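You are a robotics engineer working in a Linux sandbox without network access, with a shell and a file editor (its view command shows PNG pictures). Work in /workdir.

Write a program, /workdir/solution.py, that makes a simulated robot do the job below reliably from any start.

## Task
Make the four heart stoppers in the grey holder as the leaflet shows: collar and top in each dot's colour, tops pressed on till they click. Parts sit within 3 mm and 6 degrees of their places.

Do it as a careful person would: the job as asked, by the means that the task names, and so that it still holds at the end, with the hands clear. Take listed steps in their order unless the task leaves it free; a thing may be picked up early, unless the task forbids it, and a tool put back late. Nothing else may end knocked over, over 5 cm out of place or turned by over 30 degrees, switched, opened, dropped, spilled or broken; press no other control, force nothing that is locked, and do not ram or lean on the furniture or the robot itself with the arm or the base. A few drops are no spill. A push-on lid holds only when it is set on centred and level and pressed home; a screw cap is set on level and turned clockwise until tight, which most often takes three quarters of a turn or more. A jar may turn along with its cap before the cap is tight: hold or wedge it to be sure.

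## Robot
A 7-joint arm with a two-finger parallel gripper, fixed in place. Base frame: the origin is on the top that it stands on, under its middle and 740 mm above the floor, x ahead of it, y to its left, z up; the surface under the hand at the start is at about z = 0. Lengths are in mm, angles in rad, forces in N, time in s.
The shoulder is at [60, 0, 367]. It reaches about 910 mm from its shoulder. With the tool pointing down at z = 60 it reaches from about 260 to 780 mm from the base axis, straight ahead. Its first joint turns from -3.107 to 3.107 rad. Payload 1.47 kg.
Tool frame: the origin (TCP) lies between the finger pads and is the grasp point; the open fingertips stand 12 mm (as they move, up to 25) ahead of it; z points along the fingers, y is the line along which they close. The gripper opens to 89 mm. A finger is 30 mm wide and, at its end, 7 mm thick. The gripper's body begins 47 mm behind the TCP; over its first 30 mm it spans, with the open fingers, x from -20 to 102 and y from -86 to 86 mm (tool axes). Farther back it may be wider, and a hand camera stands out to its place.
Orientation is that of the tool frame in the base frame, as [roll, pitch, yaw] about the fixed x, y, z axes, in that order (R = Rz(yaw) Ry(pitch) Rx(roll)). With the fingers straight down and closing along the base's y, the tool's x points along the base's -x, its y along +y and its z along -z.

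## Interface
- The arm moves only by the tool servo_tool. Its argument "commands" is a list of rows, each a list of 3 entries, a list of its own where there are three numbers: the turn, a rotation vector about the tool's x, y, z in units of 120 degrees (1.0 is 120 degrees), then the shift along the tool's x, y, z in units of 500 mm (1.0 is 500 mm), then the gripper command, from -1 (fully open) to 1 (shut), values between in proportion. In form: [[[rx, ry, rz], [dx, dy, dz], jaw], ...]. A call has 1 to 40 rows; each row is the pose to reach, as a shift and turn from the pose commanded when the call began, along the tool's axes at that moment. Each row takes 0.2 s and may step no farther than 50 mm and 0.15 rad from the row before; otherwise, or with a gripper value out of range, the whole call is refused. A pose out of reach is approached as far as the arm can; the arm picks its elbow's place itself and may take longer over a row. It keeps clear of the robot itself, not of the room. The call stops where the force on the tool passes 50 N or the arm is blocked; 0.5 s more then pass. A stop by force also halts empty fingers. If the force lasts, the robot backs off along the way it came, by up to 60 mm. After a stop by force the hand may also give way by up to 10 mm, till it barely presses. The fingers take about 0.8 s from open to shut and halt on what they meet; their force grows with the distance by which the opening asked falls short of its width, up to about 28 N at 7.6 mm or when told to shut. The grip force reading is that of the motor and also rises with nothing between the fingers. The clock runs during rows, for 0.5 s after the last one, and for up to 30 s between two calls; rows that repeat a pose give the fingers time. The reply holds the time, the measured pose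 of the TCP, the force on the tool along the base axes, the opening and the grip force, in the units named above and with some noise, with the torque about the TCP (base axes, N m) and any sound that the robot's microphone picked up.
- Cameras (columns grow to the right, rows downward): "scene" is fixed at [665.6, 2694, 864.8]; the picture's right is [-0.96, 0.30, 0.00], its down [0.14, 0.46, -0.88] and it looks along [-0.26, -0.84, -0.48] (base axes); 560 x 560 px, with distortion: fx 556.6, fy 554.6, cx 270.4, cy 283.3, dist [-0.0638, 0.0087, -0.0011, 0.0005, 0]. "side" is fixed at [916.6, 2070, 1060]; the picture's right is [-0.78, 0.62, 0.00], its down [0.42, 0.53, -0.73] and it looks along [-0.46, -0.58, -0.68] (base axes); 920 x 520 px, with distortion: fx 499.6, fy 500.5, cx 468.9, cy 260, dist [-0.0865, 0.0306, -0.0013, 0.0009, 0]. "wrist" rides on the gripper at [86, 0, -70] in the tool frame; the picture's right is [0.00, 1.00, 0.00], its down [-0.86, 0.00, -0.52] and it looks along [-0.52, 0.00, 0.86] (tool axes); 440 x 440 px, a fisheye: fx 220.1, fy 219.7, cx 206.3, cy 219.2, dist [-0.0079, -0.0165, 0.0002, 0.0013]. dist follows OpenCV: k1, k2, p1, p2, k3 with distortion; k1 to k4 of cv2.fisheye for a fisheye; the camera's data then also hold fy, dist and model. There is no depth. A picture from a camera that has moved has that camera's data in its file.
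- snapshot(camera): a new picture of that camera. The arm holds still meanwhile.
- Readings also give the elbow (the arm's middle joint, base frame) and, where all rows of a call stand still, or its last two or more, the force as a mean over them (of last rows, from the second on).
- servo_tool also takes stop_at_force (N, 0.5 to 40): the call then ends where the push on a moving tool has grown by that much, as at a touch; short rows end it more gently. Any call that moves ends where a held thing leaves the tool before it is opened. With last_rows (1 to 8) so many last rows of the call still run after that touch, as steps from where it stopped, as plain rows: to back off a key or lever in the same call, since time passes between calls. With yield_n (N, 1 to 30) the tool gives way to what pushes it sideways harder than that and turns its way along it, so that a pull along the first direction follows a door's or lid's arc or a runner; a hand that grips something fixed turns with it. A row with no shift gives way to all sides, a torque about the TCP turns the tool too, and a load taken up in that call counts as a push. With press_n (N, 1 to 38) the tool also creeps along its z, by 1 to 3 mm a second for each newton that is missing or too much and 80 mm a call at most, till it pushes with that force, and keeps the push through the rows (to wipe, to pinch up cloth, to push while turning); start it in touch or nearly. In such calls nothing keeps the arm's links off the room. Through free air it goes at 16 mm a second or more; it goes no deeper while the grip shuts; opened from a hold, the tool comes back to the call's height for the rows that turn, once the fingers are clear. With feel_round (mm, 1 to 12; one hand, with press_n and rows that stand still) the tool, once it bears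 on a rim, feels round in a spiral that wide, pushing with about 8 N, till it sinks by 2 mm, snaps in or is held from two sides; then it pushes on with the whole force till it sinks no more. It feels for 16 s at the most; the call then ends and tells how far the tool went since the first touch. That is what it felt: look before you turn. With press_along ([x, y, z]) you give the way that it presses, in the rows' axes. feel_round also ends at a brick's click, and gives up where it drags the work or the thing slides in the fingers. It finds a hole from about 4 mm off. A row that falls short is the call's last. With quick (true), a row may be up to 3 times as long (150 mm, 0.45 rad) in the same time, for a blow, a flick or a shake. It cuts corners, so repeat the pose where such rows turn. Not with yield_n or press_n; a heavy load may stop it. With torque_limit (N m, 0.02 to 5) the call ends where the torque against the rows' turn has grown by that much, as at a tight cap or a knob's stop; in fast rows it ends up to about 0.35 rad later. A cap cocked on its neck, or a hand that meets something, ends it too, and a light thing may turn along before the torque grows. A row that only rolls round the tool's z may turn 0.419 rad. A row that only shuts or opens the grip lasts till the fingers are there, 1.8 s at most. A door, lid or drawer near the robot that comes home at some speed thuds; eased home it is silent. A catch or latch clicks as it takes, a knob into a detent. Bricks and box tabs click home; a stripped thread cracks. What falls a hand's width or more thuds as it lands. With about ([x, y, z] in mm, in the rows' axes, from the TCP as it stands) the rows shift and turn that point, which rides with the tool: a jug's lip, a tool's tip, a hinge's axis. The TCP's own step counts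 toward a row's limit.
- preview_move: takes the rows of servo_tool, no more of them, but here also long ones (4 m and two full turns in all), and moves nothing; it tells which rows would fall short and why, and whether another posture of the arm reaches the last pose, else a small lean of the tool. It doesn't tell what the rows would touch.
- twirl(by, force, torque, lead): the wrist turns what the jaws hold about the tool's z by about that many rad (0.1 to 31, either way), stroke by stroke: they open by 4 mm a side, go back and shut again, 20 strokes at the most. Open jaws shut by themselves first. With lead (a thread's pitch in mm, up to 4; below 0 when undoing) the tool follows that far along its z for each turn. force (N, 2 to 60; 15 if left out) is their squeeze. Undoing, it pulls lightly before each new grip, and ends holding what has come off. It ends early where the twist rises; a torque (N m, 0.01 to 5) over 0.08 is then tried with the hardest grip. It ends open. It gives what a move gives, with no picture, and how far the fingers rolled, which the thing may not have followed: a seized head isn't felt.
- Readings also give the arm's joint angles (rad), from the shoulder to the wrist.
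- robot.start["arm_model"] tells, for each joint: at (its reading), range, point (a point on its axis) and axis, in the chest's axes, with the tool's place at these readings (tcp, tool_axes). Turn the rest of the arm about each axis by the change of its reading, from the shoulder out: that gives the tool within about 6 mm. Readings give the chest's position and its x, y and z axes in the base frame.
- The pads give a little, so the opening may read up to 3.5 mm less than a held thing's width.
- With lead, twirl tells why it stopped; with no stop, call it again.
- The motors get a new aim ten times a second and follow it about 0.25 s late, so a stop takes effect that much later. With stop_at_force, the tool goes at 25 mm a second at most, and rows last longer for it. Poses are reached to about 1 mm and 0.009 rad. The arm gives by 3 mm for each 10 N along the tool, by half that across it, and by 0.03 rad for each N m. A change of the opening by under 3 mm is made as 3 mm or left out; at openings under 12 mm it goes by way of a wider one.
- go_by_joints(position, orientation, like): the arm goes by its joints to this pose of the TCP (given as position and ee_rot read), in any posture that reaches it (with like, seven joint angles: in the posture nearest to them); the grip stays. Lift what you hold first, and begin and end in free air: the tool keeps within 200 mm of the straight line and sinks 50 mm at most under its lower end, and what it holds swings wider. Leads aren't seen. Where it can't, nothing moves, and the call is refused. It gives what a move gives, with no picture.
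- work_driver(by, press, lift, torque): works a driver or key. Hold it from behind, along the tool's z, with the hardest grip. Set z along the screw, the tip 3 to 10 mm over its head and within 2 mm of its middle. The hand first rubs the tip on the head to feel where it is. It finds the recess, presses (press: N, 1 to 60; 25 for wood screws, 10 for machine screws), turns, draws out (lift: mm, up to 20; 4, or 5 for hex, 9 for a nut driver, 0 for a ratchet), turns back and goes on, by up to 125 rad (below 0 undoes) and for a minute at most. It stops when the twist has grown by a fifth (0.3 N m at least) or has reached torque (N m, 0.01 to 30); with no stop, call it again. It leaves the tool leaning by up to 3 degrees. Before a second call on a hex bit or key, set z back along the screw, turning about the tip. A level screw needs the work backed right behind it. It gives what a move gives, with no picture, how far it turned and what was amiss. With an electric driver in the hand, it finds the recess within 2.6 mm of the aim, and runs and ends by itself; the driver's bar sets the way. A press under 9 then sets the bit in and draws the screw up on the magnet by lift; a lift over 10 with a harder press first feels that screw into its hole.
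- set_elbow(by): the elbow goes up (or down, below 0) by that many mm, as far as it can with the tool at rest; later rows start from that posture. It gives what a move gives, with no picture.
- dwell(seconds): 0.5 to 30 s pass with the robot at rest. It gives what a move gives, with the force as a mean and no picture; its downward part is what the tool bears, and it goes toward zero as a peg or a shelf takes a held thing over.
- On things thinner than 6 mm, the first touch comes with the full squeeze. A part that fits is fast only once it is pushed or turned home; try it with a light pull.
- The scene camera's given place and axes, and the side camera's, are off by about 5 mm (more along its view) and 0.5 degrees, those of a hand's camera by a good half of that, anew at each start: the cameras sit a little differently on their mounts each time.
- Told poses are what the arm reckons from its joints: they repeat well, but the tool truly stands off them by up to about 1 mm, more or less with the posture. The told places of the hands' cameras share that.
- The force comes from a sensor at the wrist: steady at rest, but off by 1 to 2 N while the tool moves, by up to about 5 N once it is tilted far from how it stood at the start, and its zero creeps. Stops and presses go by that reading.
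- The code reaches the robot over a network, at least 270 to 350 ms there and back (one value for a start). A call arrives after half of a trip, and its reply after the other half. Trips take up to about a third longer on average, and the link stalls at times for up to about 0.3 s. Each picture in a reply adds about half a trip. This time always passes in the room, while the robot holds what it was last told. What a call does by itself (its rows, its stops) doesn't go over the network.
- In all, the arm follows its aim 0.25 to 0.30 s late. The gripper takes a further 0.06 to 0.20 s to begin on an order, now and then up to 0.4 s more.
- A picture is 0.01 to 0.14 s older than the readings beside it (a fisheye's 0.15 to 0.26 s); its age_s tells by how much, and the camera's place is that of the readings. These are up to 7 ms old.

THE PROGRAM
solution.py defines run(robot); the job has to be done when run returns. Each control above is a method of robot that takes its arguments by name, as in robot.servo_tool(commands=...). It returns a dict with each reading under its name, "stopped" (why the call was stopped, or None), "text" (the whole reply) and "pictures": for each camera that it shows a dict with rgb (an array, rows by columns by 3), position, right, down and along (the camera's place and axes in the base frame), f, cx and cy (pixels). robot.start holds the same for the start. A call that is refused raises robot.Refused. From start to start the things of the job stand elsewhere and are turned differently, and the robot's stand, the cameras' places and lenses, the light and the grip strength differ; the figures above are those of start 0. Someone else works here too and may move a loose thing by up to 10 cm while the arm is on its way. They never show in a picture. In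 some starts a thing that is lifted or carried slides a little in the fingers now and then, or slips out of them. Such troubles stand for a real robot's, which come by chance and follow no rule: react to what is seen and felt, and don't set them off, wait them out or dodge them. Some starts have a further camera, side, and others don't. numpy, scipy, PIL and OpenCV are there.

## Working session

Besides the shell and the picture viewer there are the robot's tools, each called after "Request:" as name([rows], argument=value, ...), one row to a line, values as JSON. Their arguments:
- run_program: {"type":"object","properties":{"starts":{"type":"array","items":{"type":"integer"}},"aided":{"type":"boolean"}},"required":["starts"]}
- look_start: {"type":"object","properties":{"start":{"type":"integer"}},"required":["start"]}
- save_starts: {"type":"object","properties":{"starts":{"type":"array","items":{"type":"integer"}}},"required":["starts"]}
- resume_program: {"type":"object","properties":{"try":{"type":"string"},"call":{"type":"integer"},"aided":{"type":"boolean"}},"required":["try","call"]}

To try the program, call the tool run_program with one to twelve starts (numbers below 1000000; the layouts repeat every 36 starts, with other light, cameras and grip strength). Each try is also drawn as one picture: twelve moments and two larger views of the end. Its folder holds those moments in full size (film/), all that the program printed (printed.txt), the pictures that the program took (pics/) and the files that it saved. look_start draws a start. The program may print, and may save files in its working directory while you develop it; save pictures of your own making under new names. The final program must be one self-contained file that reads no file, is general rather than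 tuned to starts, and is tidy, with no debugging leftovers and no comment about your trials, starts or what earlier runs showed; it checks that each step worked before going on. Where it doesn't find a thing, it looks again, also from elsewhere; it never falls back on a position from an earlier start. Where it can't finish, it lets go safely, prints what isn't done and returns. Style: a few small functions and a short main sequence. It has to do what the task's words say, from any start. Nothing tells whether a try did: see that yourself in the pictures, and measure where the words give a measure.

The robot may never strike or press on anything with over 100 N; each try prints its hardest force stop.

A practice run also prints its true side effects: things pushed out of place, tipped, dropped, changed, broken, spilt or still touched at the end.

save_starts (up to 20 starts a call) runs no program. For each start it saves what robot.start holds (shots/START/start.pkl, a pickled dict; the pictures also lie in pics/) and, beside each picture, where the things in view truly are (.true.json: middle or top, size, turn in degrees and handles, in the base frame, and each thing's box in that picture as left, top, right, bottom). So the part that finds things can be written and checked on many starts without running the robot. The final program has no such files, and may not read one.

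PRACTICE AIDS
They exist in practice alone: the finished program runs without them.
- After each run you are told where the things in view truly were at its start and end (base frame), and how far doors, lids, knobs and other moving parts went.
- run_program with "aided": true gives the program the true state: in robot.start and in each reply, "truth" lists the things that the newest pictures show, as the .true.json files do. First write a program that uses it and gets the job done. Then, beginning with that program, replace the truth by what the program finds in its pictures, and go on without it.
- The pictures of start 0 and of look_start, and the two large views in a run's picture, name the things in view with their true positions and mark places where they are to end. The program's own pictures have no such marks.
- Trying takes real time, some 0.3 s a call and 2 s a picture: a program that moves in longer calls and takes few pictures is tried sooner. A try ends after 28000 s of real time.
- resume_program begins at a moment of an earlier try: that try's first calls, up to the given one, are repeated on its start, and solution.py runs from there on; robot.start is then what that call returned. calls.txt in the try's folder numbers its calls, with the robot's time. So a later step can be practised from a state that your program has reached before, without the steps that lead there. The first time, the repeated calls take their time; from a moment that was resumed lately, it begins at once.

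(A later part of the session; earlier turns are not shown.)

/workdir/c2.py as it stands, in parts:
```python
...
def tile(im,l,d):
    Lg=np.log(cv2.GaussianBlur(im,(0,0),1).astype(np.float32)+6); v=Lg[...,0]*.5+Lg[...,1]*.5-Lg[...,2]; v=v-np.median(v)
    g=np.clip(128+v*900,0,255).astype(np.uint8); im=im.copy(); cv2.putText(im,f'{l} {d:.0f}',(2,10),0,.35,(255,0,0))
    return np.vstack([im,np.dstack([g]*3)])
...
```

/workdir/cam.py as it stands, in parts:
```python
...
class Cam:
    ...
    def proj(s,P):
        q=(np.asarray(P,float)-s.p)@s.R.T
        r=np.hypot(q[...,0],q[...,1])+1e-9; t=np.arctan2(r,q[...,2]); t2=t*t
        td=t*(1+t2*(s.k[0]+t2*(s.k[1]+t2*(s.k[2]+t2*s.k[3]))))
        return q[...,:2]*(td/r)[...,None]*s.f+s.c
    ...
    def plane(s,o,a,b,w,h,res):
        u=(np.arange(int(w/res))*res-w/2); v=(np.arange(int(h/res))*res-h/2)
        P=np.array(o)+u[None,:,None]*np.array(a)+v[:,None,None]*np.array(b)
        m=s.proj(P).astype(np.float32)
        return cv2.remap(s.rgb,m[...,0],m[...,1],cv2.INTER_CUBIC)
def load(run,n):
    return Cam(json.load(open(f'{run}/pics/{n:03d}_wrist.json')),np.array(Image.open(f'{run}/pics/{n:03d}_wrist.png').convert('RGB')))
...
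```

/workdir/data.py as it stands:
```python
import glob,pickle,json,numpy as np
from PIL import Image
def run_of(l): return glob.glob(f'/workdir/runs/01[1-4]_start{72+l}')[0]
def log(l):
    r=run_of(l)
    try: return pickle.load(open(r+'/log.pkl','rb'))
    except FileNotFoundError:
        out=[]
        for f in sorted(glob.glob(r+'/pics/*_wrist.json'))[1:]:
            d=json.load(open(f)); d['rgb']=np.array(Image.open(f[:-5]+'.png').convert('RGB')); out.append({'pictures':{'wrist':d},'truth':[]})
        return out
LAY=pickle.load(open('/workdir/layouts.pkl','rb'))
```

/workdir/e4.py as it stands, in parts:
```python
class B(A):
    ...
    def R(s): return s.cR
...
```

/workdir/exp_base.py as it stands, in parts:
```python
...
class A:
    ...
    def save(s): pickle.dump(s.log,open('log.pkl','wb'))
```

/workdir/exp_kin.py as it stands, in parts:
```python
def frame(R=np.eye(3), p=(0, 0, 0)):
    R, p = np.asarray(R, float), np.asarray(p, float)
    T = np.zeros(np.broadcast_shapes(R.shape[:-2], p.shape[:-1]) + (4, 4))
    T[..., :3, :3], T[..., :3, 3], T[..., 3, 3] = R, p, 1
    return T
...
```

```bash
mkdir -p /workdir/src && cd /workdir/src && cat > p1.py <<'EOF'
"""Makes the four heart stoppers in the grey holder: stoppers, then collars, then tops.

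Lengths are in mm, poses are 4 x 4 matrices in the base frame, and most functions take whole arrays of them.
"""
import itertools
from dataclasses import dataclass

import cv2
import numpy as np
from numpy.linalg import inv, norm
from scipy import ndimage
from scipy.optimize import least_squares
from scipy.spatial import ConvexHull
from scipy.spatial.transform import Rotation

X, Y, Z = np.eye(3)
COLOURS = ("red", "yellow", "teal", "purple")


class Setback(Exception):
    """A step did not work; it may be tried again."""


# ---------------------------------------------------------------- poses

def shift(vector):
    vector = np.asarray(vector, float)
    pose = np.tile(np.eye(4), vector.shape[:-1] + (1, 1))
    pose[..., :3, 3] = vector
    return pose


def turn(vector, degrees=1.0):
    """The turn about a unit vector by so many degrees, or by a rotation vector given in degrees."""
    vector = np.multiply.outer(np.radians(degrees), vector)
    pose = shift(0 * vector)
    pose[..., :3, :3] = Rotation.from_rotvec(vector.reshape(-1, 3)).as_matrix().reshape(vector.shape + (3,))
    return pose


def moved(pose, points):
    return points @ pose[..., :3, :3].swapaxes(-1, -2) + pose[..., None, :3, 3]


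def where(pose):
    return pose[..., :3, 3]


def bearing(vector):
    return np.degrees(np.arctan2(vector[..., 1], vector[..., 0]))


def lean(pose):
    """How many degrees the z axis of a pose is off the vertical."""
    return np.degrees(np.arccos(np.clip(pose[..., 2, 2], -1, 1)))


def grid(*axes):
    return np.array(list(itertools.product(*axes)), float)


DOWN = turn(Y, 180)


# ---------------------------------------------------------------- shapes of things

WAYS = np.array([way / norm(way) for way in grid(*[range(-2, 3)] * 3) if abs(way).max() == 2])


class Solid:
    """A convex piece of a thing, with the look that it has in a picture."""

    def __init__(self, look, *points):
        self.look, self.points = look, np.vstack(points)
        self.reach = (self.points @ WAYS.T).max(0)
        self.low, self.high = self.points.min(0), self.points.max(0)


def box(x, y, z):
    return grid(x, y, z)


def rod(radius, z, x=0, y=0):
    return np.vstack([moved(shift([x, y, level]) @ turn(Z, np.arange(0, 360, 18)), radius * X[None])[:, 0] for level in z])


HOLES = grid([-90, -30, 30, 90], [6], [40])
DOTS = grid([-90, -30, 30, 90], [-22], [40])
LOBES = [moved(turn(X, 90), rod(14.5, (-9, 9), x, 34.5)) for x in (-9.5, 9.5)]
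SHAPES = {
    "stopper": [Solid("steel", rod(4, [0]), rod(9.5, [34])), Solid("steel", rod(13, (34, 48))), Solid("steel", rod(4, (48, 72)))],
    "collar": [Solid("own", rod(15, (0, 12)))],
    "top": [Solid("own", *LOBES, box((-9.5, 9.5), (-9, 9), [14])), Solid("wood", rod(11, (0, 14)))],
    "holder": [Solid("grey", box((-122, 122), (-36, 36), (0, 40)))],
    "block": [Solid("wood", box((-50, 50), (-54, 54), (0, 38)))],
    "board": [Solid("wood", box((-64, 64), (-70, 70), (0, 16))),
              *[Solid(None, rod(4, (16, 27), x, y)) for x, y in grid((-40, 40), (-46, 46))]],
    "leaflet": [Solid("grey", box((-210, 210), [0], [0]), box((-210, 210), (135, 140), [265])),
                Solid(None, box((-215, 215), (-4, 190), [0]), box((-215, 215), (131, 190), [270])),
                Solid(None, box((-2000, 2000), (200, 500), (0, 1500)))],
    "stand": [Solid(None, box((-135, 137), (-127, 212), (70, 100))), Solid(None, rod(100, (0, 70), 0, 40)),
              Solid(None, rod(68, (100, 430), 60)), Solid(None, rod(30, (100, 1200), -100, 172))],
}
MIDDLE = {"stopper": 41, "collar": 6, "top": 24.5, "holder": 20, "block": 19, "board": 8, "leaflet": 0, "stand": 0}
SEAT_HEIGHT = {"stopper": 6, "collar": 54, "top": 66}


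@dataclass(eq=False)
class Thing:
    """Its pose is that of the middle of its underside, with z up as it stands when in use."""
    kind: str
    colour: str
    pose: np.ndarray
    slot: int = None

    @property
    def middle(self):
        return where(self.pose @ shift(MIDDLE[self.kind] * Z))

    @property
    def upright(self):
        return lean(self.pose) < 30


def clearance(balls, things, enough=30):
    """The least gap between the things and each set of balls (x, y, z, radius)."""
    flat = balls.reshape(-1, 4)
    gaps = np.full(len(flat), float(enough))
    for thing in things:
        local = moved(inv(thing.pose), flat[:, :3])
        for solid in SHAPES[thing.kind]:
            outside = np.maximum(solid.low - local, local - solid.high)
            near = np.flatnonzero((outside < flat[:, 3:] + enough).all(1))
            gaps[near] = np.minimum(gaps[near], (local[near] @ WAYS.T - solid.reach).max(1) - flat[near, 3])
    return gaps.reshape(balls.shape[:-1]).min(-1)


def moved_balls(pose, balls):
    centres = moved(pose, balls[:, :3])
    return np.concatenate([centres, np.broadcast_to(balls[:, 3:], centres.shape[:-1] + (1,))], -1)
EOF
cat > p2.py <<'EOF'


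# ---------------------------------------------------------------- the arm

SHOULDER = np.array([60.0, 0, 0])
HAND = np.vstack([grid([0], (-22, 22), (-102, -128), [42]), grid([0], [0], (-170, -205, -240, -275), [52]),
                  [[0, 0, -62, 16], [84, 0, -72, 25], [55, 0, -95, 30]]])


def fingertip(gap):
    """How far the fingertips stand ahead of the TCP at an opening."""
    return np.sqrt(55 ** 2 - (gap / 2 - 9) ** 2) - 30.1


def finger_balls(gap):
    """Points on the two fingers and balls round their knuckles, in the tool frame."""
    profile = [(0, 0), (7, 0), (13.5, 12), (13.5, 25), (13.5, 37), (0, 12), (0, 25)]
    balls = [(x, out, back, 0) for x in np.linspace(-15, 15, 5) for out, back in profile]
    balls += [(x, out, back, 15) for x in (-5, 5) for out, back in [(12, 50), (26, 62), (30 - gap / 4, 88)]]
    balls = np.array(balls) * [1, 1, -1, 1] + [0, gap / 2, fingertip(gap), 0]
    return np.vstack([balls, balls * [1, -1, 1, 1]])


class Kinematics:
    """Tool poses from joint angles and back, from the arm's own model."""

    def __init__(self, start):
        model, chest = start["arm_model"], shift(start["chest position"])
        chest[:3, :3] = np.transpose(start["chest axes"])
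        self.zero = np.array(model["at"])
        self.low, self.high = (np.array(model["range"]) + [0.1, -0.1]).T
        self.points = moved(chest, np.array(model["point"]))
        self.axes = np.array(model["axis"]) @ chest[:3, :3].T
        self.axes /= norm(self.axes, axis=1, keepdims=True)
        self.twists = np.zeros((7, 4, 4))
        self.twists[:, :3, :3] = np.cross(np.eye(3), self.axes[:, None])
        self.twists[:, :3, 3] = np.cross(self.points, self.axes)
        self.tool = chest @ shift(model["tcp"])
        self.tool[:3, :3] = Rotation.from_matrix(chest[:3, :3] @ np.transpose(model["tool_axes"])).as_matrix()

    def forward(self, joints):
        """The tool's poses, and a point on and the direction of each joint's axis."""
        pose, points, axes = np.eye(4), [], []
        for angle, twist, point, axis in zip((joints - self.zero).T[..., None, None], self.twists, self.points, self.axes):
            pose = pose @ (np.eye(4) + np.sin(angle) * twist + (1 - np.cos(angle)) * (twist @ twist))
            points.append(pose[:, :3, :3] @ point + where(pose))
            axes.append(pose[:, :3, :3] @ axis)
        return pose @ self.tool, np.stack(points, 1), np.stack(axes, 1)

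    def seed(self, goals, roll):
        """Elbow-up postures to start a search from, with the forearm rolled by so much."""
        joints = np.tile([0, 0.4, 0, 2.0, roll, 0.7, 0], (len(goals), 1))
        joints[:, 0] = np.radians(bearing(where(goals @ shift(-240 * Z)) - SHOULDER))
        rest = inv(self.forward(joints)[0]) @ goals
        joints[:, 6] = np.arctan2(rest[:, 1, 0] - rest[:, 0, 1], rest[:, 0, 0] + rest[:, 1, 1])
        return joints

    def inverse(self, goals, joints, steps=25):
        """Joint angles for the goals near the given ones, and whether they reach them."""
        for step in range(steps):
            pose, points, axes = self.forward(joints)
            rest = Rotation.from_matrix(goals[:, :3, :3] @ pose[:, :3, :3].swapaxes(1, 2)).as_rotvec()
            error = np.hstack([(where(goals) - where(pose)) / 250, rest])
            slopes = np.concatenate([np.cross(axes, where(pose)[:, None] - points) / 250, axes], 2)
            pull = -joints * [0, 0, 0.3, 0, 0.02, 0, 0.02] * (step < steps - 8)
            wanted = error - np.einsum("nji,nj->ni", slopes, pull)
            change = pull + (slopes @ np.linalg.solve(slopes.swapaxes(1, 2) @ slopes + 1e-3 * np.eye(6), wanted[..., None]))[..., 0]
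            joints = np.clip(joints + change / np.maximum(1, 2 * abs(change).max(1, keepdims=True)), self.low, self.high)
        return joints, norm(error, axis=1) < 0.005

    def balls(self, joints):
        """Balls round the wrist joint, the forearm and the elbow."""
        _, points, axes = self.forward(joints)
        wrist, elbow = points[:, 5], points[:, 3]
        centres = [wrist + side * axes[:, 5] for side in (-30, 30)] + [wrist - back * axes[:, 4] for back in (60, 120, 190)] + [elbow]
        return np.concatenate([np.stack(centres, 1), np.full((len(joints), 6, 1), 60)], 2)
EOF
cat > p3.py <<'EOF'


# ---------------------------------------------------------------- choosing grips and ways

SPINS = turn(Z, np.arange(0, 360, 15))
FLIPS = turn(Z, np.array([0, 180]))
HOVER = 95


def tool_in_grip(tilt, low, width):
    """The tool's pose for jaws that close along y on a line rising from the origin, their lowest corner at z = low."""
    side = 1 if tilt >= 0 else -1
    corner = [side * max(15 - abs(tilt) / 3, -10), 0, low]
    return shift(corner) @ DOWN @ turn(Y, tilt) @ shift([15 * side, 0, -fingertip(width)])


def grips(part):
    """The ways to hold a part: tool poses in its frame, its widths there, costs, and the turns that leave it alike."""
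    if part.upright:
        base, width = {"stopper": (33.5, 26), "collar": (0, 30), "top": (19, 18)}[part.kind]
        lines, spins = [(shift(base * Z), width, 0)], FLIPS if part.kind == "top" else SPINS
    elif part.kind == "top":
        flat = turn(X, -90 * np.sign(part.pose[2, 1])) @ shift(-9 * Z)
        lines = [(shift(z * Z) @ flat @ flip, 48, abs(z - 34.5) / 10) for z in (29.5, 34.5, 39.5) for flip in FLIPS]
        lines, spins = lines + [(shift(24.5 * Z) @ flat @ turn(Z, 90) @ flip, 49, 0) for flip in FLIPS], FLIPS[:1]
    else:
        radius = 13 if part.kind == "stopper" else 15
        flat = shift(MIDDLE[part.kind] * Z) @ turn(Z, bearing(part.pose[2, :2])) @ turn(Y, 90) @ shift(-radius * Z)
        lines, spins = [(flat @ flip, 2 * radius, 0) for flip in FLIPS], FLIPS[:1]
    lows = (1.5, 5) if part.kind != "collar" else (1.5, 3)
    found = [(line @ tool_in_grip(tilt, low, width), width, cost + (low - 1.5) / 8)
             for line, width, cost in lines for tilt in range(-70, 71, 10) for low in lows]
    return *map(np.array, zip(*found)), spins


def way_back(poses, rise):
    """The poses drawn back from a grip: 15 mm straight up, then on along the tool, but steeply."""
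    back = -poses[..., :3, 2] * [1, 1, 0]
    back = back / np.maximum(1, norm(back, axis=-1, keepdims=True) / 0.6) + Z
    return shift(min(rise, 15) * Z + max(rise - 15, 0) * back) @ poses


def straight_up(poses, rise):
    return shift(rise * Z) @ poses


def crowding(gap):
    return np.where(gap > 0, 6 * np.exp(-np.maximum(gap, 0) / 4), np.inf)


def postures(arm, poses, above, things):
    """The best posture for each pose that leads on to the one above it: its cost, and its joint angles up there."""
    model, count = arm.model, len(poses)
    seeds = np.vstack([model.seed(poses, roll) for roll in (0, -1.6, 1.6)])
    joints, reached = model.inverse(np.tile(poses, (3, 1, 1)), seeds)
    upper, reached_above = model.inverse(np.tile(above, (3, 1, 1)), joints, steps=10)
    balls = model.balls(joints)
    gap = np.minimum(clearance(balls, things), (balls[..., 2] - balls[..., 3]).min(1))
    slack = np.minimum(np.minimum(joints, upper) - model.low, model.high - np.maximum(joints, upper)).min(1)
    cost = crowding(gap) + 2 * np.exp(-slack / 0.12) + 2 * np.exp(-joints[:, 3] / 0.4) + abs(joints[:, 2]) / 2
    cost += abs(upper - joints).max(1) ** 2 + abs(joints[:, 4]) / 8 + abs(upper - arm.joints).max(1) / 10
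    best = np.where(reached & reached_above, cost, np.inf).reshape(3, count)
    pick = best.argmin(0) * count + np.arange(count)
    return best.min(0), upper[pick]


def rate(arm, poses, gap, things, way):
    """How hard it is to come to each of the tool poses along a way: costs, and joint angles where the way begins."""
    balls = np.vstack([finger_balls(gap), HAND])
    cost, joints = (lean(poses @ DOWN) / 40) ** 2, np.zeros((len(poses), 7))
    cost[moved_balls(poses, balls).dot([0, 0, 1, -1]).min(1) < 0.5] = np.inf
    least = np.full(len(poses), np.inf)
    for rise, spare in ((0, 5), (6, 0), (18, 0), (40, 0), (65, 0), (HOVER, 0)):
        live = np.isfinite(cost)
        gaps = clearance(moved_balls(way(poses[live], rise), balls), things)
        least[live] = np.minimum(least[live], gaps + spare)
        cost[np.flatnonzero(live)[gaps < 0]] = np.inf
    cost += crowding(least)
    live = np.isfinite(cost)
    if live.any():
        extra, joints[live] = postures(arm, poses[live], way(poses[live], HOVER), things)
        cost[live] += extra
    return cost, joints


@dataclass
class Grip:
    cost: float
    hold: np.ndarray
    width: float
    opening: float
    joints: np.ndarray


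def choose_grip(arm, part, goals, goal_costs, things):
    """The best grip on a part with which it can also be put at one of the goal poses, or None."""
    holds, widths, costs, spins = grips(part)
    others = [thing for thing in things if thing is not part]
    found = []
    for width, (play, extra) in itertools.product(np.unique(widths), [(18, 0), (10, 1)]):
        styles = np.flatnonzero(widths == width)
        poses = (part.pose @ spins[:, None] @ holds[styles]).reshape(-1, 4, 4)
        cost, joints = rate(arm, poses, width + play, others, way_back)
        for column, style in enumerate(styles):
            best = cost[column::len(styles)].argmin()
            index = best * len(styles) + column
            found.append((style, Grip(cost[index] + costs[style] + extra, spins[best] @ holds[style], width, width + play, joints[index])))
    best, placing = None, {}
    for style, grip in sorted(found, key=lambda entry: entry[1].cost):
        if not grip.cost < (best.cost if best else np.inf):
            break
        if style not in placing:
            placing[style] = choose_goal(arm, holds[style], grip.width, goals, goal_costs, others)[0]
        grip.cost += placing[style]
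        if grip.cost < (best.cost if best else np.inf):
            best = grip
    return best


def choose_goal(arm, hold, width, goals, goal_costs, things):
    """The best of the goal poses for a part held so: its cost, its number, and the joint angles above it."""
    cost, joints = rate(arm, goals @ hold, width + 10, things, straight_up)
    best = (cost + goal_costs).argmin()
    return cost[best] + goal_costs[best], best, joints[best]
EOF
cd /workdir && cat > world.py <<'EOF'
# dev: truth -> Things
import numpy as np
KIND={'steel stopper':'stopper','stopper holder':'holder','drilled block':'block','peg board':'board','stopper leaflet':'leaflet'}
def things_from(ts,G):
    Thing,shift,turn,X,Y,Z=[G[k] for k in 'Thing shift turn X Y Z'.split()]
    out=[]
    for t in ts:
        n=t['name']; kind=KIND.get(n) or ('collar' if 'collar' in n else 'top' if 'heart' in n else None)
        if not kind: continue
        col=n.split()[0] if kind in('collar','top') else None
        P=shift(t['centre'])@turn(Z,t['yaw'])
        if kind=='leaflet': P=P@shift([0,-96,0]); P[2,3]=0
        elif kind in('holder','block','board'): P[2,3]=0
        else: P=P@turn(X,t['tilt'])@shift([0,0,-{'stopper':36,'collar':6,'top':24.5}[kind]])
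        out.append(Thing(kind,col,P))
    return out
EOF
python3 -c "
from data import *
for l in (13,21,35):
    for t in LAY[l]:
        if 'steel' in t['name'] and t['tilt']>10: print(l,t)
for l in (3,21,32,34,28):
    for t in LAY[l]:
        if 'heart' in t['name'] and t['tilt']!=93: print(l,t)
"
```

```text
13 {'name': 'steel stopper', 'centre': [324.0, 491.0, 13.0], 'size': [26.0, 26.0, 72.0], 'yaw': 8.0, 'tilt': 77, 'foot_top_z': [-12.0, 38.0]}
21 {'name': 'steel stopper', 'centre': [142.0, 510.0, 13.0], 'size': [26.0, 26.0, 72.0], 'yaw': 150.0, 'tilt': 77, 'foot_top_z': [-13.0, 39.0]}
35 {'name': 'steel stopper', 'centre': [644.0, -309.0, 13.0], 'size': [26.0, 26.0, 72.0], 'yaw': 31.0, 'tilt': 77, 'foot_top_z': [-10.0, 36.0]}
3 {'name': 'red heart top', 'centre': [275.0, -132.0, 15.0], 'size': [48.0, 22.0, 49.0], 'yaw': 154.0, 'tilt': 79, 'foot_top_z': [-8.0, 38.0]}
3 {'name': 'purple heart top', 'centre': [312.0, 48.0, 20.0], 'size': [48.0, 22.0, 49.0], 'yaw': 162.0, 'tilt': 118, 'foot_top_z': [-2.0, 41.0]}
21 {'name': 'yellow heart top', 'centre': [124.0, 392.0, 21.0], 'size': [48.0, 22.0, 49.0], 'yaw': -90.0, 'tilt': 90, 'foot_top_z': [10.0, 32.0]}
32 {'name': 'red heart top', 'centre': [100.0, -313.0, 20.0], 'size': [48.0, 22.0, 49.0], 'yaw': -74.0, 'tilt': 119, 'foot_top_z': [-3.0, 44.0]}
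32 {'name': 'purple heart top', 'centre': [561.0, -411.0, 14.0], 'size': [48.0, 22.0, 49.0], 'yaw': -163.0, 'tilt': 82, 'foot_top_z': [-6.0, 34.0]}
34 {'name': 'red heart top', 'centre': [357.0, 41.0, 25.0], 'size': [48.0, 22.0, 49.0], 'yaw': -53.0, 'tilt': 90, 'foot_top_z': [14.0, 36.0]}
34 {'name': 'purple heart top', 'centre': [328.0, 197.0, 18.0], 'size': [48.0, 22.0, 49.0], 'yaw': -24.0, 'tilt': 111, 'foot_top_z': [-3.0, 40.0]}
28 {'name': 'red heart top', 'centre': [280.0, -16.0, 18.0], 'size': [48.0, 22.0, 49.0], 'yaw': 60.0, 'tilt': 89, 'foot_top_z': [-3.0, 38.0]}
28 {'name': 'purple heart top', 'centre': [448.0, 274.0, 18.0], 'size': [48.0, 22.0, 49.0], 'yaw': 118.0, 'tilt': 104, 'foot_top_z': [-4.0, 40.0]}
```

```bash
cd /workdir && cat > tplan.py <<'EOF'
import pickle,sys,time,numpy as np
from data import LAY
from world import things_from
G={}
exec(''.join(open(f'src/p{i}.py').read() for i in (1,2,3)),G); globals().update({k:v for k,v in G.items() if not k.startswith('__')})
start=pickle.load(open('shots/0/start.pkl','rb'))
class FakeArm: model=Kinematics(start); joints=np.array([0.5,0,0,2.2,0,.8,0])
arm=FakeArm()
def spots(things):
    P=grid(range(-100,700,40),range(-600,600,40),[0]); r=norm(P-SHOULDER,axis=1); P=P[(r>300)&(r<600)]
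    H=[t for t in things if t.kind=='holder'][0]
    gap=clearance(np.c_[P+5*Z,0*P[:,0]][:,None],things,120); P=P[gap>75]
    d=norm(P-H.middle,axis=1); return P[np.argsort(d)[:8]]
def show(tag,part,g,goals,gc,things):
    if g is None: print('   ',tag,'NONE',part.middle.round()); return None
    c,k,q=choose_goal(arm,g.hold,g.width,goals,gc,[t for t in things if t is not part])
    if g.cost>3.5 or '-v' in sys.argv: print('   ',tag,part.middle.round(),f'cost {g.cost:.1f} place {c:.1f} w{g.width}/{g.opening} tilt {lean(part.pose@g.hold@DOWN):.0f}/{lean(goals[k]@g.hold@DOWN):.0f}',g.joints.round(1),q.round(1))
    return k
for l in map(int,[a for a in sys.argv[1:] if a!='-v'] or range(36)):
    t0=time.time(); ts=list(LAY[l])
    if l==0: ts.append(dict(name='stopper leaflet',centre=[799,56,133],yaw=-134,tilt=0))
    if l in(8,31): ts.append(dict(name='stopper leaflet',centre=[450,682 if l==31 else 582,133],yaw=0,tilt=0))
    things=things_from(ts,G)+[Thing('stand',None,np.eye(4))]; H=[t for t in things if t.kind=='holder'][0]
    B=[t for t in things if t.kind=='block'][0]
    print('layout',l)
    for t in things:
        if t.kind=='stopper' and not t.upright:
            c=where(t.pose@shift(36*Z)); t.pose=shift(c)@turn(Z,bearing(c-B.middle))@turn(Y,77)@shift(-36*Z)
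    def seat(kind,i): return H.pose@shift(HOLES[i]*[1,1,0]+SEAT_HEIGHT[kind]*Z)
    free=[0,1,2,3]
    for p in [t for t in things if t.kind=='stopper']:
        goals=np.vstack([shift(12*Z)@seat('stopper',i)@SPINS for i in free]); gc=np.zeros(len(goals))
        k=show('stopper',p,choose_grip(arm,p,goals,gc,things),goals,gc,things)
        p.pose=seat('stopper',free.pop(0 if k is None else k//24))
    for p in [t for t in things if t.kind=='top']:
        S=spots(things); goals=(shift(S)[:,None]@SPINS[::2]).reshape(-1,4,4); gc=np.zeros(len(goals))
        k=show('stand '+p.colour,p,choose_grip(arm,p,goals,gc,things),goals,gc,things)
        if k is None:
            g2=goals@shift(10*Z)@turn(X,93*np.sign(p.pose[2,1]))@shift(-24.5*Z)
            show('  relay',p,choose_grip(arm,p,g2,gc,things),g2,gc,things)
        p.pose=goals[k or 0]
    for kind in('collar','top'):
        for i,c in enumerate(COLOURS):
            p=[t for t in things if t.kind==kind and t.colour==c][0]
            goals=seat(kind,i)@(SPINS if kind=='collar' else FLIPS); gc=np.zeros(len(goals))
            show(kind+' '+c,p,choose_grip(arm,p,goals,gc,things),goals,gc,things); p.pose=goals[0]
    print('   time',round(time.time()-t0))
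EOF
export OMP_NUM_THREADS=1 OPENBLAS_NUM_THREADS=1; python3 tplan.py 12 -v
```

```text
layout 12
    stopper [470. 443.  41.] cost 0.3 place 0.2 w26/44 tilt 0/0 [ 0.8  0.6  0.   1.6 -0.   0.9 -0.1] [ 0.5  0.1 -0.   2.4  0.   0.6  0.1]
    stopper [521. 230.  41.] cost 0.5 place 0.2 w26/44 tilt 10/10 [ 0.4  0.5 -0.   1.9  0.2  0.8  0.9] [ 0.4  0.1  0.   2.4 -0.   0.8 -0. ]
    stopper [536. 334.  41.] cost 0.6 place 0.3 w26/44 tilt 10/10 [ 0.6  0.8 -0.   1.4  0.   1.1  0.1] [ 0.3 -0.1  0.   2.6 -0.   0.8 -0.1]
    stopper [325. 300.  41.] cost 0.7 place 0.5 w26/44 tilt 10/10 [ 0.8  0.2 -0.   2.3  0.   0.8  0. ] [ 0.2 -0.2 -0.   2.8  0.   0.8  0. ]
    stand red NONE [211. -46.  26.]
      relay [211. -46.  26.] cost 2.7 place 0.7 w48/66 tilt 30/30 [-0.4 -0.1 -0.1  2.7  0.1  1.  -0. ] [ 1.   0.4  0.   2.1  0.   1.2 -0.1]
    stand yellow [427. -45.  10.] cost 4.0 place 1.1 w49/67 tilt 53/40 [ 0.9  0.5 -0.4  2.3 -0.7  1.1  2.6] [1.1 0.6 0.  1.9 0.  1.4 0. ]
    stand teal NONE [ 180. -192.   10.]
      relay [ 180. -192.   10.] cost 1.2 place 0.3 w49/67 tilt 17/17 [-1.  -0.   0.   2.8 -0.   0.7 -0.1] [ 1.   0.5  0.   1.9 -0.   1.  -0. ]
    stand purple [ 320. -159.   10.] cost 4.7 place 2.0 w49/67 tilt 43/50 [-0.1  0.2  0.1  2.6 -0.8  1.  -0.4] [ 1.   0.7 -0.2  2.3  0.4 -0.7  0.1]
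    collar red [464. 282.   6.] cost 0.6 place 0.5 w30/48 tilt 0/0 [ 0.6  0.4 -0.   2.2  0.   0.6  0. ] [ 0.5  0.1 -0.   2.4  0.   0.6  0.1]
    collar yellow [408. 428.   6.] cost 0.7 place 0.5 w30/48 tilt 10/10 [ 0.9  0.7 -0.   1.6  0.   1.   0.2] [ 0.4  0.1  0.   2.4 -0.   0.8 -0. ]
    collar teal [481.  67.   6.] cost 0.8 place 0.6 w30/48 tilt 10/10 [ 0.2  0.4 -0.   2.2  0.   0.8  0.1] [ 0.3 -0.1 -0.   2.6  0.   0.8  0.1]
    collar purple [310. 170.   6.] cost 1.3 place 0.8 w30/48 tilt 10/10 [ 0.6  0.   0.1  2.7 -0.1  0.6 -0.4] [ 0.2 -0.2 -0.   2.8  0.   0.8  0. ]
    top red [340. 280.  24.] cost 0.5 place 0.2 w18/36 tilt 0/0 [ 0.9  0.1 -0.1  2.5  0.   0.5  0.8] [ 0.4  0.   0.   2.4 -0.   0.7 -0.5]
    top yellow [220. 320.  24.] cost 0.7 place 0.3 w18/36 tilt 0/0 [ 0.9  0.   0.2  2.7 -0.   0.5 -1.5] [ 0.4 -0.1  0.   2.6  0.   0.7 -0.5]
    top teal [300. 400.  24.] cost 0.6 place 0.4 w18/36 tilt 10/10 [ 1.   0.4 -0.   2.1  0.2  0.8  0.8] [ 0.3 -0.2  0.   2.6 -0.1  0.9 -0.5]
    top purple [500. 400.  24.] cost 0.9 place 0.6 w18/36 tilt 10/10 [ 0.8  0.7  0.   1.6 -0.2  0.9 -1.1] [ 0.2 -0.4  0.   2.8 -0.1  0.9 -0.6]
   time 20
```

```bash
cd /workdir && python3 - <<'EOF'
s=open('src/p3.py').read()
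s=s.replace("flat = turn(X, -90 * np.sign(part.pose[2, 1])) @ shift(-9 * Z)\n","flat = turn(X, -90 * np.sign(part.pose[2, 1])) @ shift(-9 * Z) @ turn(Z, 90)\n")
s=s.replace("""    cost, joints = (lean(poses @ DOWN) / 40) ** 2, np.zeros((len(poses), 7))""","""    cost, joints = lean(poses @ DOWN) / 30, np.zeros((len(poses), 7))""")
open('src/p3.py','w').write(s)
s=open('tplan.py').read().replace("g.cost>3.5","g.cost>(6.5 if 'stand' in tag else 4)")
open('tplan.py','w').write(s)
EOF
export OMP_NUM_THREADS=1 OPENBLAS_NUM_THREADS=1; python3 tplan.py $(seq 0 17) > v/a.txt & python3 tplan.py $(seq 18 35) > v/b.txt; wait; cat v/a.txt v/b.txt | grep -v time | tr -s ' '; grep time v/a.txt | tr -d '\n'
```

```text
layout 18
layout 19
 stand teal [355. 49. 21.] cost 7.8 place 3.4 w48/66 tilt 32/80 [-0.2 0.1 -0.1 2.6 0.6 0.9 0.5] [ 1.6 1. -0.1 1.5 -1. 1.6 2.6]
layout 20
 stand red NONE [510. 130. 10.]
 stand teal [294. 273. 18.] cost 6.7 place 3.4 w48/66 tilt 33/80 [ 0.8 -0.1 0. 2.9 2.2 0.3 0.6] [ 1.8 1.2 -0.1 1.3 -0.9 1.8 2.5]
layout 21
 stopper [138. 507. 14.] cost 6.4 place 5.2 w26/44 tilt 3/80 [ 1.3 0.5 0.1 2. -0.1 0.7 -2.4] [ 1.8 0.7 -0.3 2. -0.8 1.5 2.8]
 stopper [495. 590. 41.] cost 7.1 place 1.9 w26/36 tilt 50/50 [ 1.2 1.1 -0. 1.1 -1. 1.2 -1.2] [ 0.7 0.5 -0. 2. 0.2 1.5 0.2]
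 stand red [387. 277. 10.] cost 6.8 place 3.9 w48/66 tilt 13/80 [ 0.8 0.4 0. 2.1 -0.2 0.8 -0.5] [ 1.4 1.1 0.1 1.3 0.4 2. -2.8]
 stand teal [288. 10. 10.] cost 6.9 place 3.3 w48/66 tilt 23/70 [-2.3 0.3 1.4 2.9 -2.5 -0.2 -2.2] [-0.9 0.7 0.5 2.1 0.8 1.2 -2.6]
layout 22
 stand yellow [252. 375. 10.] cost 7.1 place 4.3 w48/58 tilt 13/80 [ 1.1 0.4 -0. 2.1 0. 0.8 0.1] [ 1.9 1.2 -0.1 1.2 -0.3 2.1 2.8]
 stand teal [326. 29. 10.] cost 8.4 place 2.6 w48/66 tilt 33/60 [-0. 0.3 -0.1 2.3 0.2 1.1 0.1] [ 1.9 0.9 -0. 2.1 2. -1.1 -0.2]
layout 23
 stand yellow NONE [685. 422. 10.]
 collar yellow [147. 103. 6.] cost 4.4 place 1.9 w30/48 tilt 40/40 [ 0.5 0. -0.2 2.7 0.3 1. 0.1] [ 0.7 0.7 -0. 1.4 -0. 1.7 -0.1]
layout 24
 stand teal [363. -78. 10.] cost 7.3 place 3.2 w48/66 tilt 23/70 [-0.1 -0.1 -0.1 2.9 -1.4 0.3 -1. ] [-0.6 1. 0.2 1.5 0.5 1.8 -2.7]
layout 25
 stand red NONE [ 165. -190. 10.]
 relay [ 165. -190. 10.] cost 4.2 place 1.1 w49/67 tilt 30/30 [-1.5 -0.1 -0.1 2.9 0.6 0.8 0.4] [ 0.9 0.4 0. 2.1 -0. 1.1 -0.2]
layout 26
layout 27
 stand red [ 326. -130. 10.] cost 9.8 place 3.4 w48/66 tilt 13/80 [-0.4 0.1 -0.2 2.6 0.2 0.7 0.3] [ 1.5 1.2 -0.2 1.3 -0.7 1.9 2.6]
layout 28
 stand red [280. -16. 18.] cost 9.5 place 3.0 w48/66 tilt 19/70 [-0.1 -0.1 -0.2 2.7 0.1 0.8 0.2] [ 1.1 1. 0.1 1.4 1. 1.5 -2.5]
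 stand purple NONE [448. 274. 18.]
layout 29
 stand red [315. -96. 10.] cost 9.1 place 3.4 w48/58 tilt 13/80 [ 0.2 -0. -0.5 2.7 2.9 -0.2 0.4] [ 2. 1.1 -0.1 1.5 -1.1 1.6 2.5]
 stand teal NONE [369. -17. 10.]
layout 30
 stand red NONE [270. -87. 10.]
 stand yellow [137. 361. 10.] cost 7.5 place 3.4 w48/66 tilt 13/80 [ 1.5 0.2 -0.4 2.4 -2.5 -0.3 -1. ] [ 1.3 1. 0.1 1.6 1.3 1.5 -2.6]
layout 31
 stand yellow NONE [756. 431. 10.]
 relay NONE [756. 431. 10.]
 stand purple NONE [841. 237. 26.]
 relay [841. 237. 26.] cost 5.5 place 2.0 w48/66 tilt 47/47 [ 0. 1.1 0.2 1.1 1. 0.6 -1.6] [-0.4 0.6 0.1 2.6 -0.2 -0.9 -0.1]
 collar teal NONE [308. 590. 6.]
layout 32
 stand yellow NONE [ 392. -422. 10.]
layout 33
layout 34
 stand teal [287. 17. 26.] cost 7.1 place 2.0 w48/66 tilt 43/50 [ 0.9 -0.2 0.1 3. -0.9 0.9 -0.4] [ 1.6 0.6 0. 2.5 -0. -0.8 0. ]
 stand purple [328. 197. 18.] cost 6.9 place 1.9 w48/66 tilt 61/50 [-1.7 1.2 0.7 2.7 -2.6 -0.2 0.3] [1.3 0.6 0. 1.9 0.2 1.5 0.1]
layout 35
 stopper [ 643. -304. 14.] cost 5.0 place 2.2 w26/44 tilt 57/20 [-0.2 0.8 -0. 1.8 -1.5 0.9 2.4] [-0.7 0.5 -0. 1.8 0. 1.2 0. ]Traceback (most recent call last):
  File "/workdir/tplan.py", line 24, in <module>
    B=[t for t in things if t.kind=='block'][0]
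      ~~~~~~~~~~~~~~~~~~~~~~~~~~~~~~~~~~~~~~^^^
IndexError: list index out of range
```

```bash
cd /workdir && python3 - <<'EOF'
s=open('tplan.py').read()
s=s.replace("B=[t for t in things if t.kind=='block'][0]","B=([t for t in things if t.kind=='block']+[H])[0]")
a=s.index("        k=show('stand '"); b=s.index("        p.pose=goals[k or 0]")
s=s[:a]+"""        g2=goals[::3]@shift(10*Z)@turn(X,93*(np.sign(p.pose[2,1]) or 1))@shift(-24.5*Z); n=len(goals)
        allg=np.vstack([goals,g2]); gc=np.r_[gc,np.full(len(g2),4)]
        k=show('stand '+p.colour,p,choose_grip(arm,p,allg,gc,things),allg,gc,things)
        if k and k>=n: print('      relay',p.colour); k=0
"""+s[b:]
open('tplan.py','w').write(s)
EOF
export OMP_NUM_THREADS=1 OPENBLAS_NUM_THREADS=1; python3 tplan.py $(seq 0 8) > v/a.txt & python3 tplan.py $(seq 9 17) > v/b.txt; wait; cat v/a.txt v/b.txt | grep -v time | tr -s ' '; grep time v/a.txt | tr -d '\n'
```

```text
layout 0
 stand red [557. 80. 10.] cost 9.4 place 4.5 w48/58 tilt 7/7 [ 0.1 0.4 0.1 2.2 -0.3 0.5 1.2] [ 0.8 0.3 -0.1 2.3 -0.1 0.4 0.8]
 relay red
 relay teal
layout 1
 stopper NONE [412. 668. 41.]
 relay teal
layout 2
 relay yellow
layout 3
 relay red
 relay teal
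 relay purple
layout 4
 stand yellow [286. 176. 10.] cost 6.9 place 4.5 w49/67 tilt 10/10 [ 0.6 -0. -0.1 2.8 0.3 0.5 0.4] [ 1.4 0.6 0. 1.8 0. 0.9 -0.2]
 relay yellow
 relay teal
 relay purple
layout 5
 stand red [ 230. -252. 10.] cost 6.5 place 4.3 w49/67 tilt 3/3 [-0.8 -0.1 -0.2 2.9 -0.2 0.3 -0.3] [ 0.5 0.4 -0. 2.2 -0.1 0.6 0.5]
 relay red
layout 6
 relay red
 relay yellow
 stand teal NONE [163. -90. 41.]
layout 7
 stopper [ 814. -380. 41.] cost 4.2 place 1.6 w26/44 tilt 40/40 [-0.6 1. 0.2 1.3 0.3 0.2 -0.6] [-0.5 0.4 -0. 2.4 0. -0.4 -0. ]
 relay red
layout 8
 stand red [429. 387. 10.] cost 9.9 place 4.2 w48/58 tilt 3/3 [ 0.8 0.5 -0. 2.1 -0. 0.5 0.2] [ 0.3 0.4 -0. 2.2 -0. 0.5 0.3]
 relay red
 relay yellow
 relay purple
layout 9
 relay yellow
 relay teal
 relay purple
layout 10
 relay teal
 relay purple
layout 11
 relay red
 relay teal
 relay purple
layout 12
 stand red [211. -46. 26.] cost 7.1 place 4.3 w49/67 tilt 3/3 [-1.2 -0.1 0.6 2.8 -2.8 -0.4 2.7] [ 0.8 0.3 -0. 2.3 0.1 0.5 0.7]
 relay red
 relay teal
layout 13
 stopper [325. 486. 14.] cost 5.2 place 4.6 w26/44 tilt 3/80 [ 1.2 0.6 -0.1 1.8 0.1 0.8 2.5] [ 1.8 1.1 -0.1 1.4 -0.8 1.9 2.6]
 relay red
 relay yellow
 relay teal
layout 14
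 relay yellow
 relay purple
layout 15
 stopper [530. 605. 41.] cost 5.8 place 1.5 w26/36 tilt 40/40 [ 1.1 1. -0. 1.1 -0.9 0.9 -1.4] [0.8 0.4 0. 2. 0. 1.4 0. ]
 stand teal [224. 137. 26.] cost 7.1 place 4.7 w48/66 tilt 17/17 [ 0.7 -0.2 -0. 2.8 0. 0.8 0. ] [ 0.2 0.2 -0. 2.4 0.1 0.8 0.1]
 relay teal
 relay purple
layout 16
 relay yellow
layout 17
 stand yellow [ 172. -123. 10.] cost 6.8 place 4.9 w49/67 tilt 20/20 [-1. -0.2 0.3 2.9 -0.1 0.7 -0.4] [ 0.8 0.6 0. 1.7 -0.3 1.1 -0.7]
 relay yellow
   time 32   time 32   time 39   time 37   time 28   time 28   time 27   time 35   time 18
```

```bash
cd /workdir && cat > c3.py <<'EOF'
from data import *; from cam import Cam,grid
import cv2
from scipy.spatial.transform import Rotation as Rot
def Rz(a): return Rot.from_euler('z',a,degrees=True).as_matrix()
ims=[]
for l in (13,29,30,21):
    L=log(l); t=[t for t in LAY[l] if 'peg' in t['name']][0]; R=Rz(t['yaw']); p=np.array(t['centre'])*[1,1,0]+[0,0,16]
    cs=[Cam(e['pictures']['wrist']) for e in L]; c=min([c for c in cs if c.proj(p)[1]<190 and np.hypot(*(c.proj(p)-c.c))<150],key=lambda c:np.hypot(*(c.p-p)[:2]))
    ims.append(grid(c.plane(p,R[:,0],-R[:,1],180,180,.4),.4))
for l in (6,7):
    t=[t for t in LAY[l] if 'peg' in t['name']][0]; h=[t for t in LAY[l] if 'teal h' in t['name']][0]; print(Rz(t['yaw']).T@(np.array(h['centre'])-t['centre']),h['yaw'],t['yaw'])
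r1=np.hstack(ims); ims=[]
for l in (1,15,30,13):
    L=log(l); t=[t for t in LAY[l] if 'leaflet' in t['name']][0]; R=Rz(t['yaw']); p=np.array(t['centre'])*[1,1,0]+R@[-210,0,60]
    cs=[Cam(e['pictures']['wrist']) for e in L]; c=max([c for c in cs if c.proj(p)[1]<230 and np.hypot(*(c.proj(p)-c.c))<190],key=lambda c:-(R.T@(c.p-p))[0])
    im=c.rgb.copy(); o=np.array(t['centre'])*[1,1,0]
    for a,b in [((-210,-96,0),(210,-96,0)),((-210,-96,0),(-210,39,265)),((210,-96,0),(210,39,265)),((-210,39,265),(210,39,265)),((-210,96,0),(210,96,0)),((-210,96,0),(-210,-96,0))]:
        for u in c.proj(o+np.linspace(a,b,25)@R.T): cv2.circle(im,(int(u[0]),int(u[1])),1,(0,255,255),-1)
    ims.append(cv2.resize(im,(450,450)))
Image.fromarray(np.vstack([r1,np.hstack(ims)])).save('v/m.png')
EOF
python3 c3.py
```

```text
[ 39.90477528 -45.34985016  27.        ] -123.0 -138.0
[ 40.74295983 -44.19288658  27.        ] -162.0 -177.0Traceback (most recent call last):
  File "/workdir/c3.py", line 15, in <module>
    cs=[Cam(e['pictures']['wrist']) for e in L]; c=max([c for c in cs if c.proj(p)[1]<230 and np.hypot(*(c.proj(p)-c.c))<190],key=lambda c:-(R.T@(c.p-p))[0])
                                                   ~~~^^^^^^^^^^^^^^^^^^^^^^^^^^^^^^^^^^^^^^^^^^^^^^^^^^^^^^^^^^^^^^^^^^^^^^^^^^^^^^^^^^^^^^^^^^^^^^^^^^^^^^^
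ValueError: max() iterable argument is empty
```

View /workdir/v/m.png

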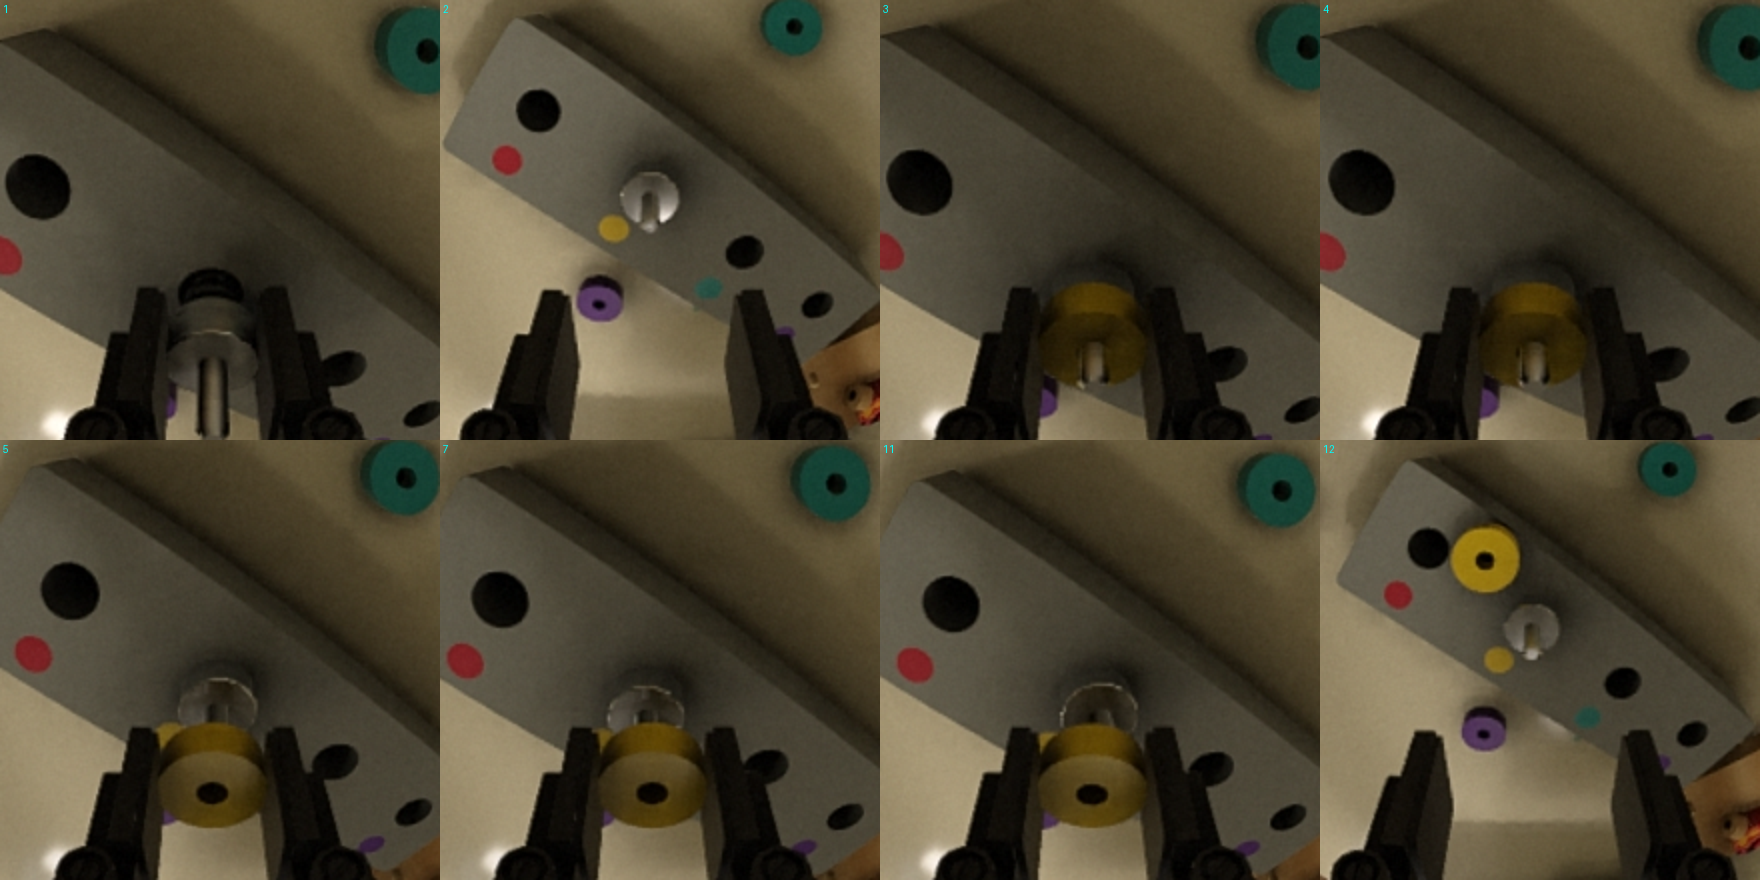

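```bash
cd /workdir && sed -i 's/c=max(\[c for c in cs if c.proj(p)\[1\]<230 and np.hypot(\*(c.proj(p)-c.c))<190\],key=lambda c:-(R.T@(c.p-p))\[0\])/c=min(cs,key=lambda c:np.hypot(*(c.proj(p)-[206,170]))+.3*np.linalg.norm(c.p-p))/; s/for l in (1,15,30,13)/for l in (2,15,30,33)/' c3.py && python3 c3.py
```

```text
[ 39.90477528 -45.34985016  27.        ] -123.0 -138.0
[ 40.74295983 -44.19288658  27.        ] -162.0 -177.0
```

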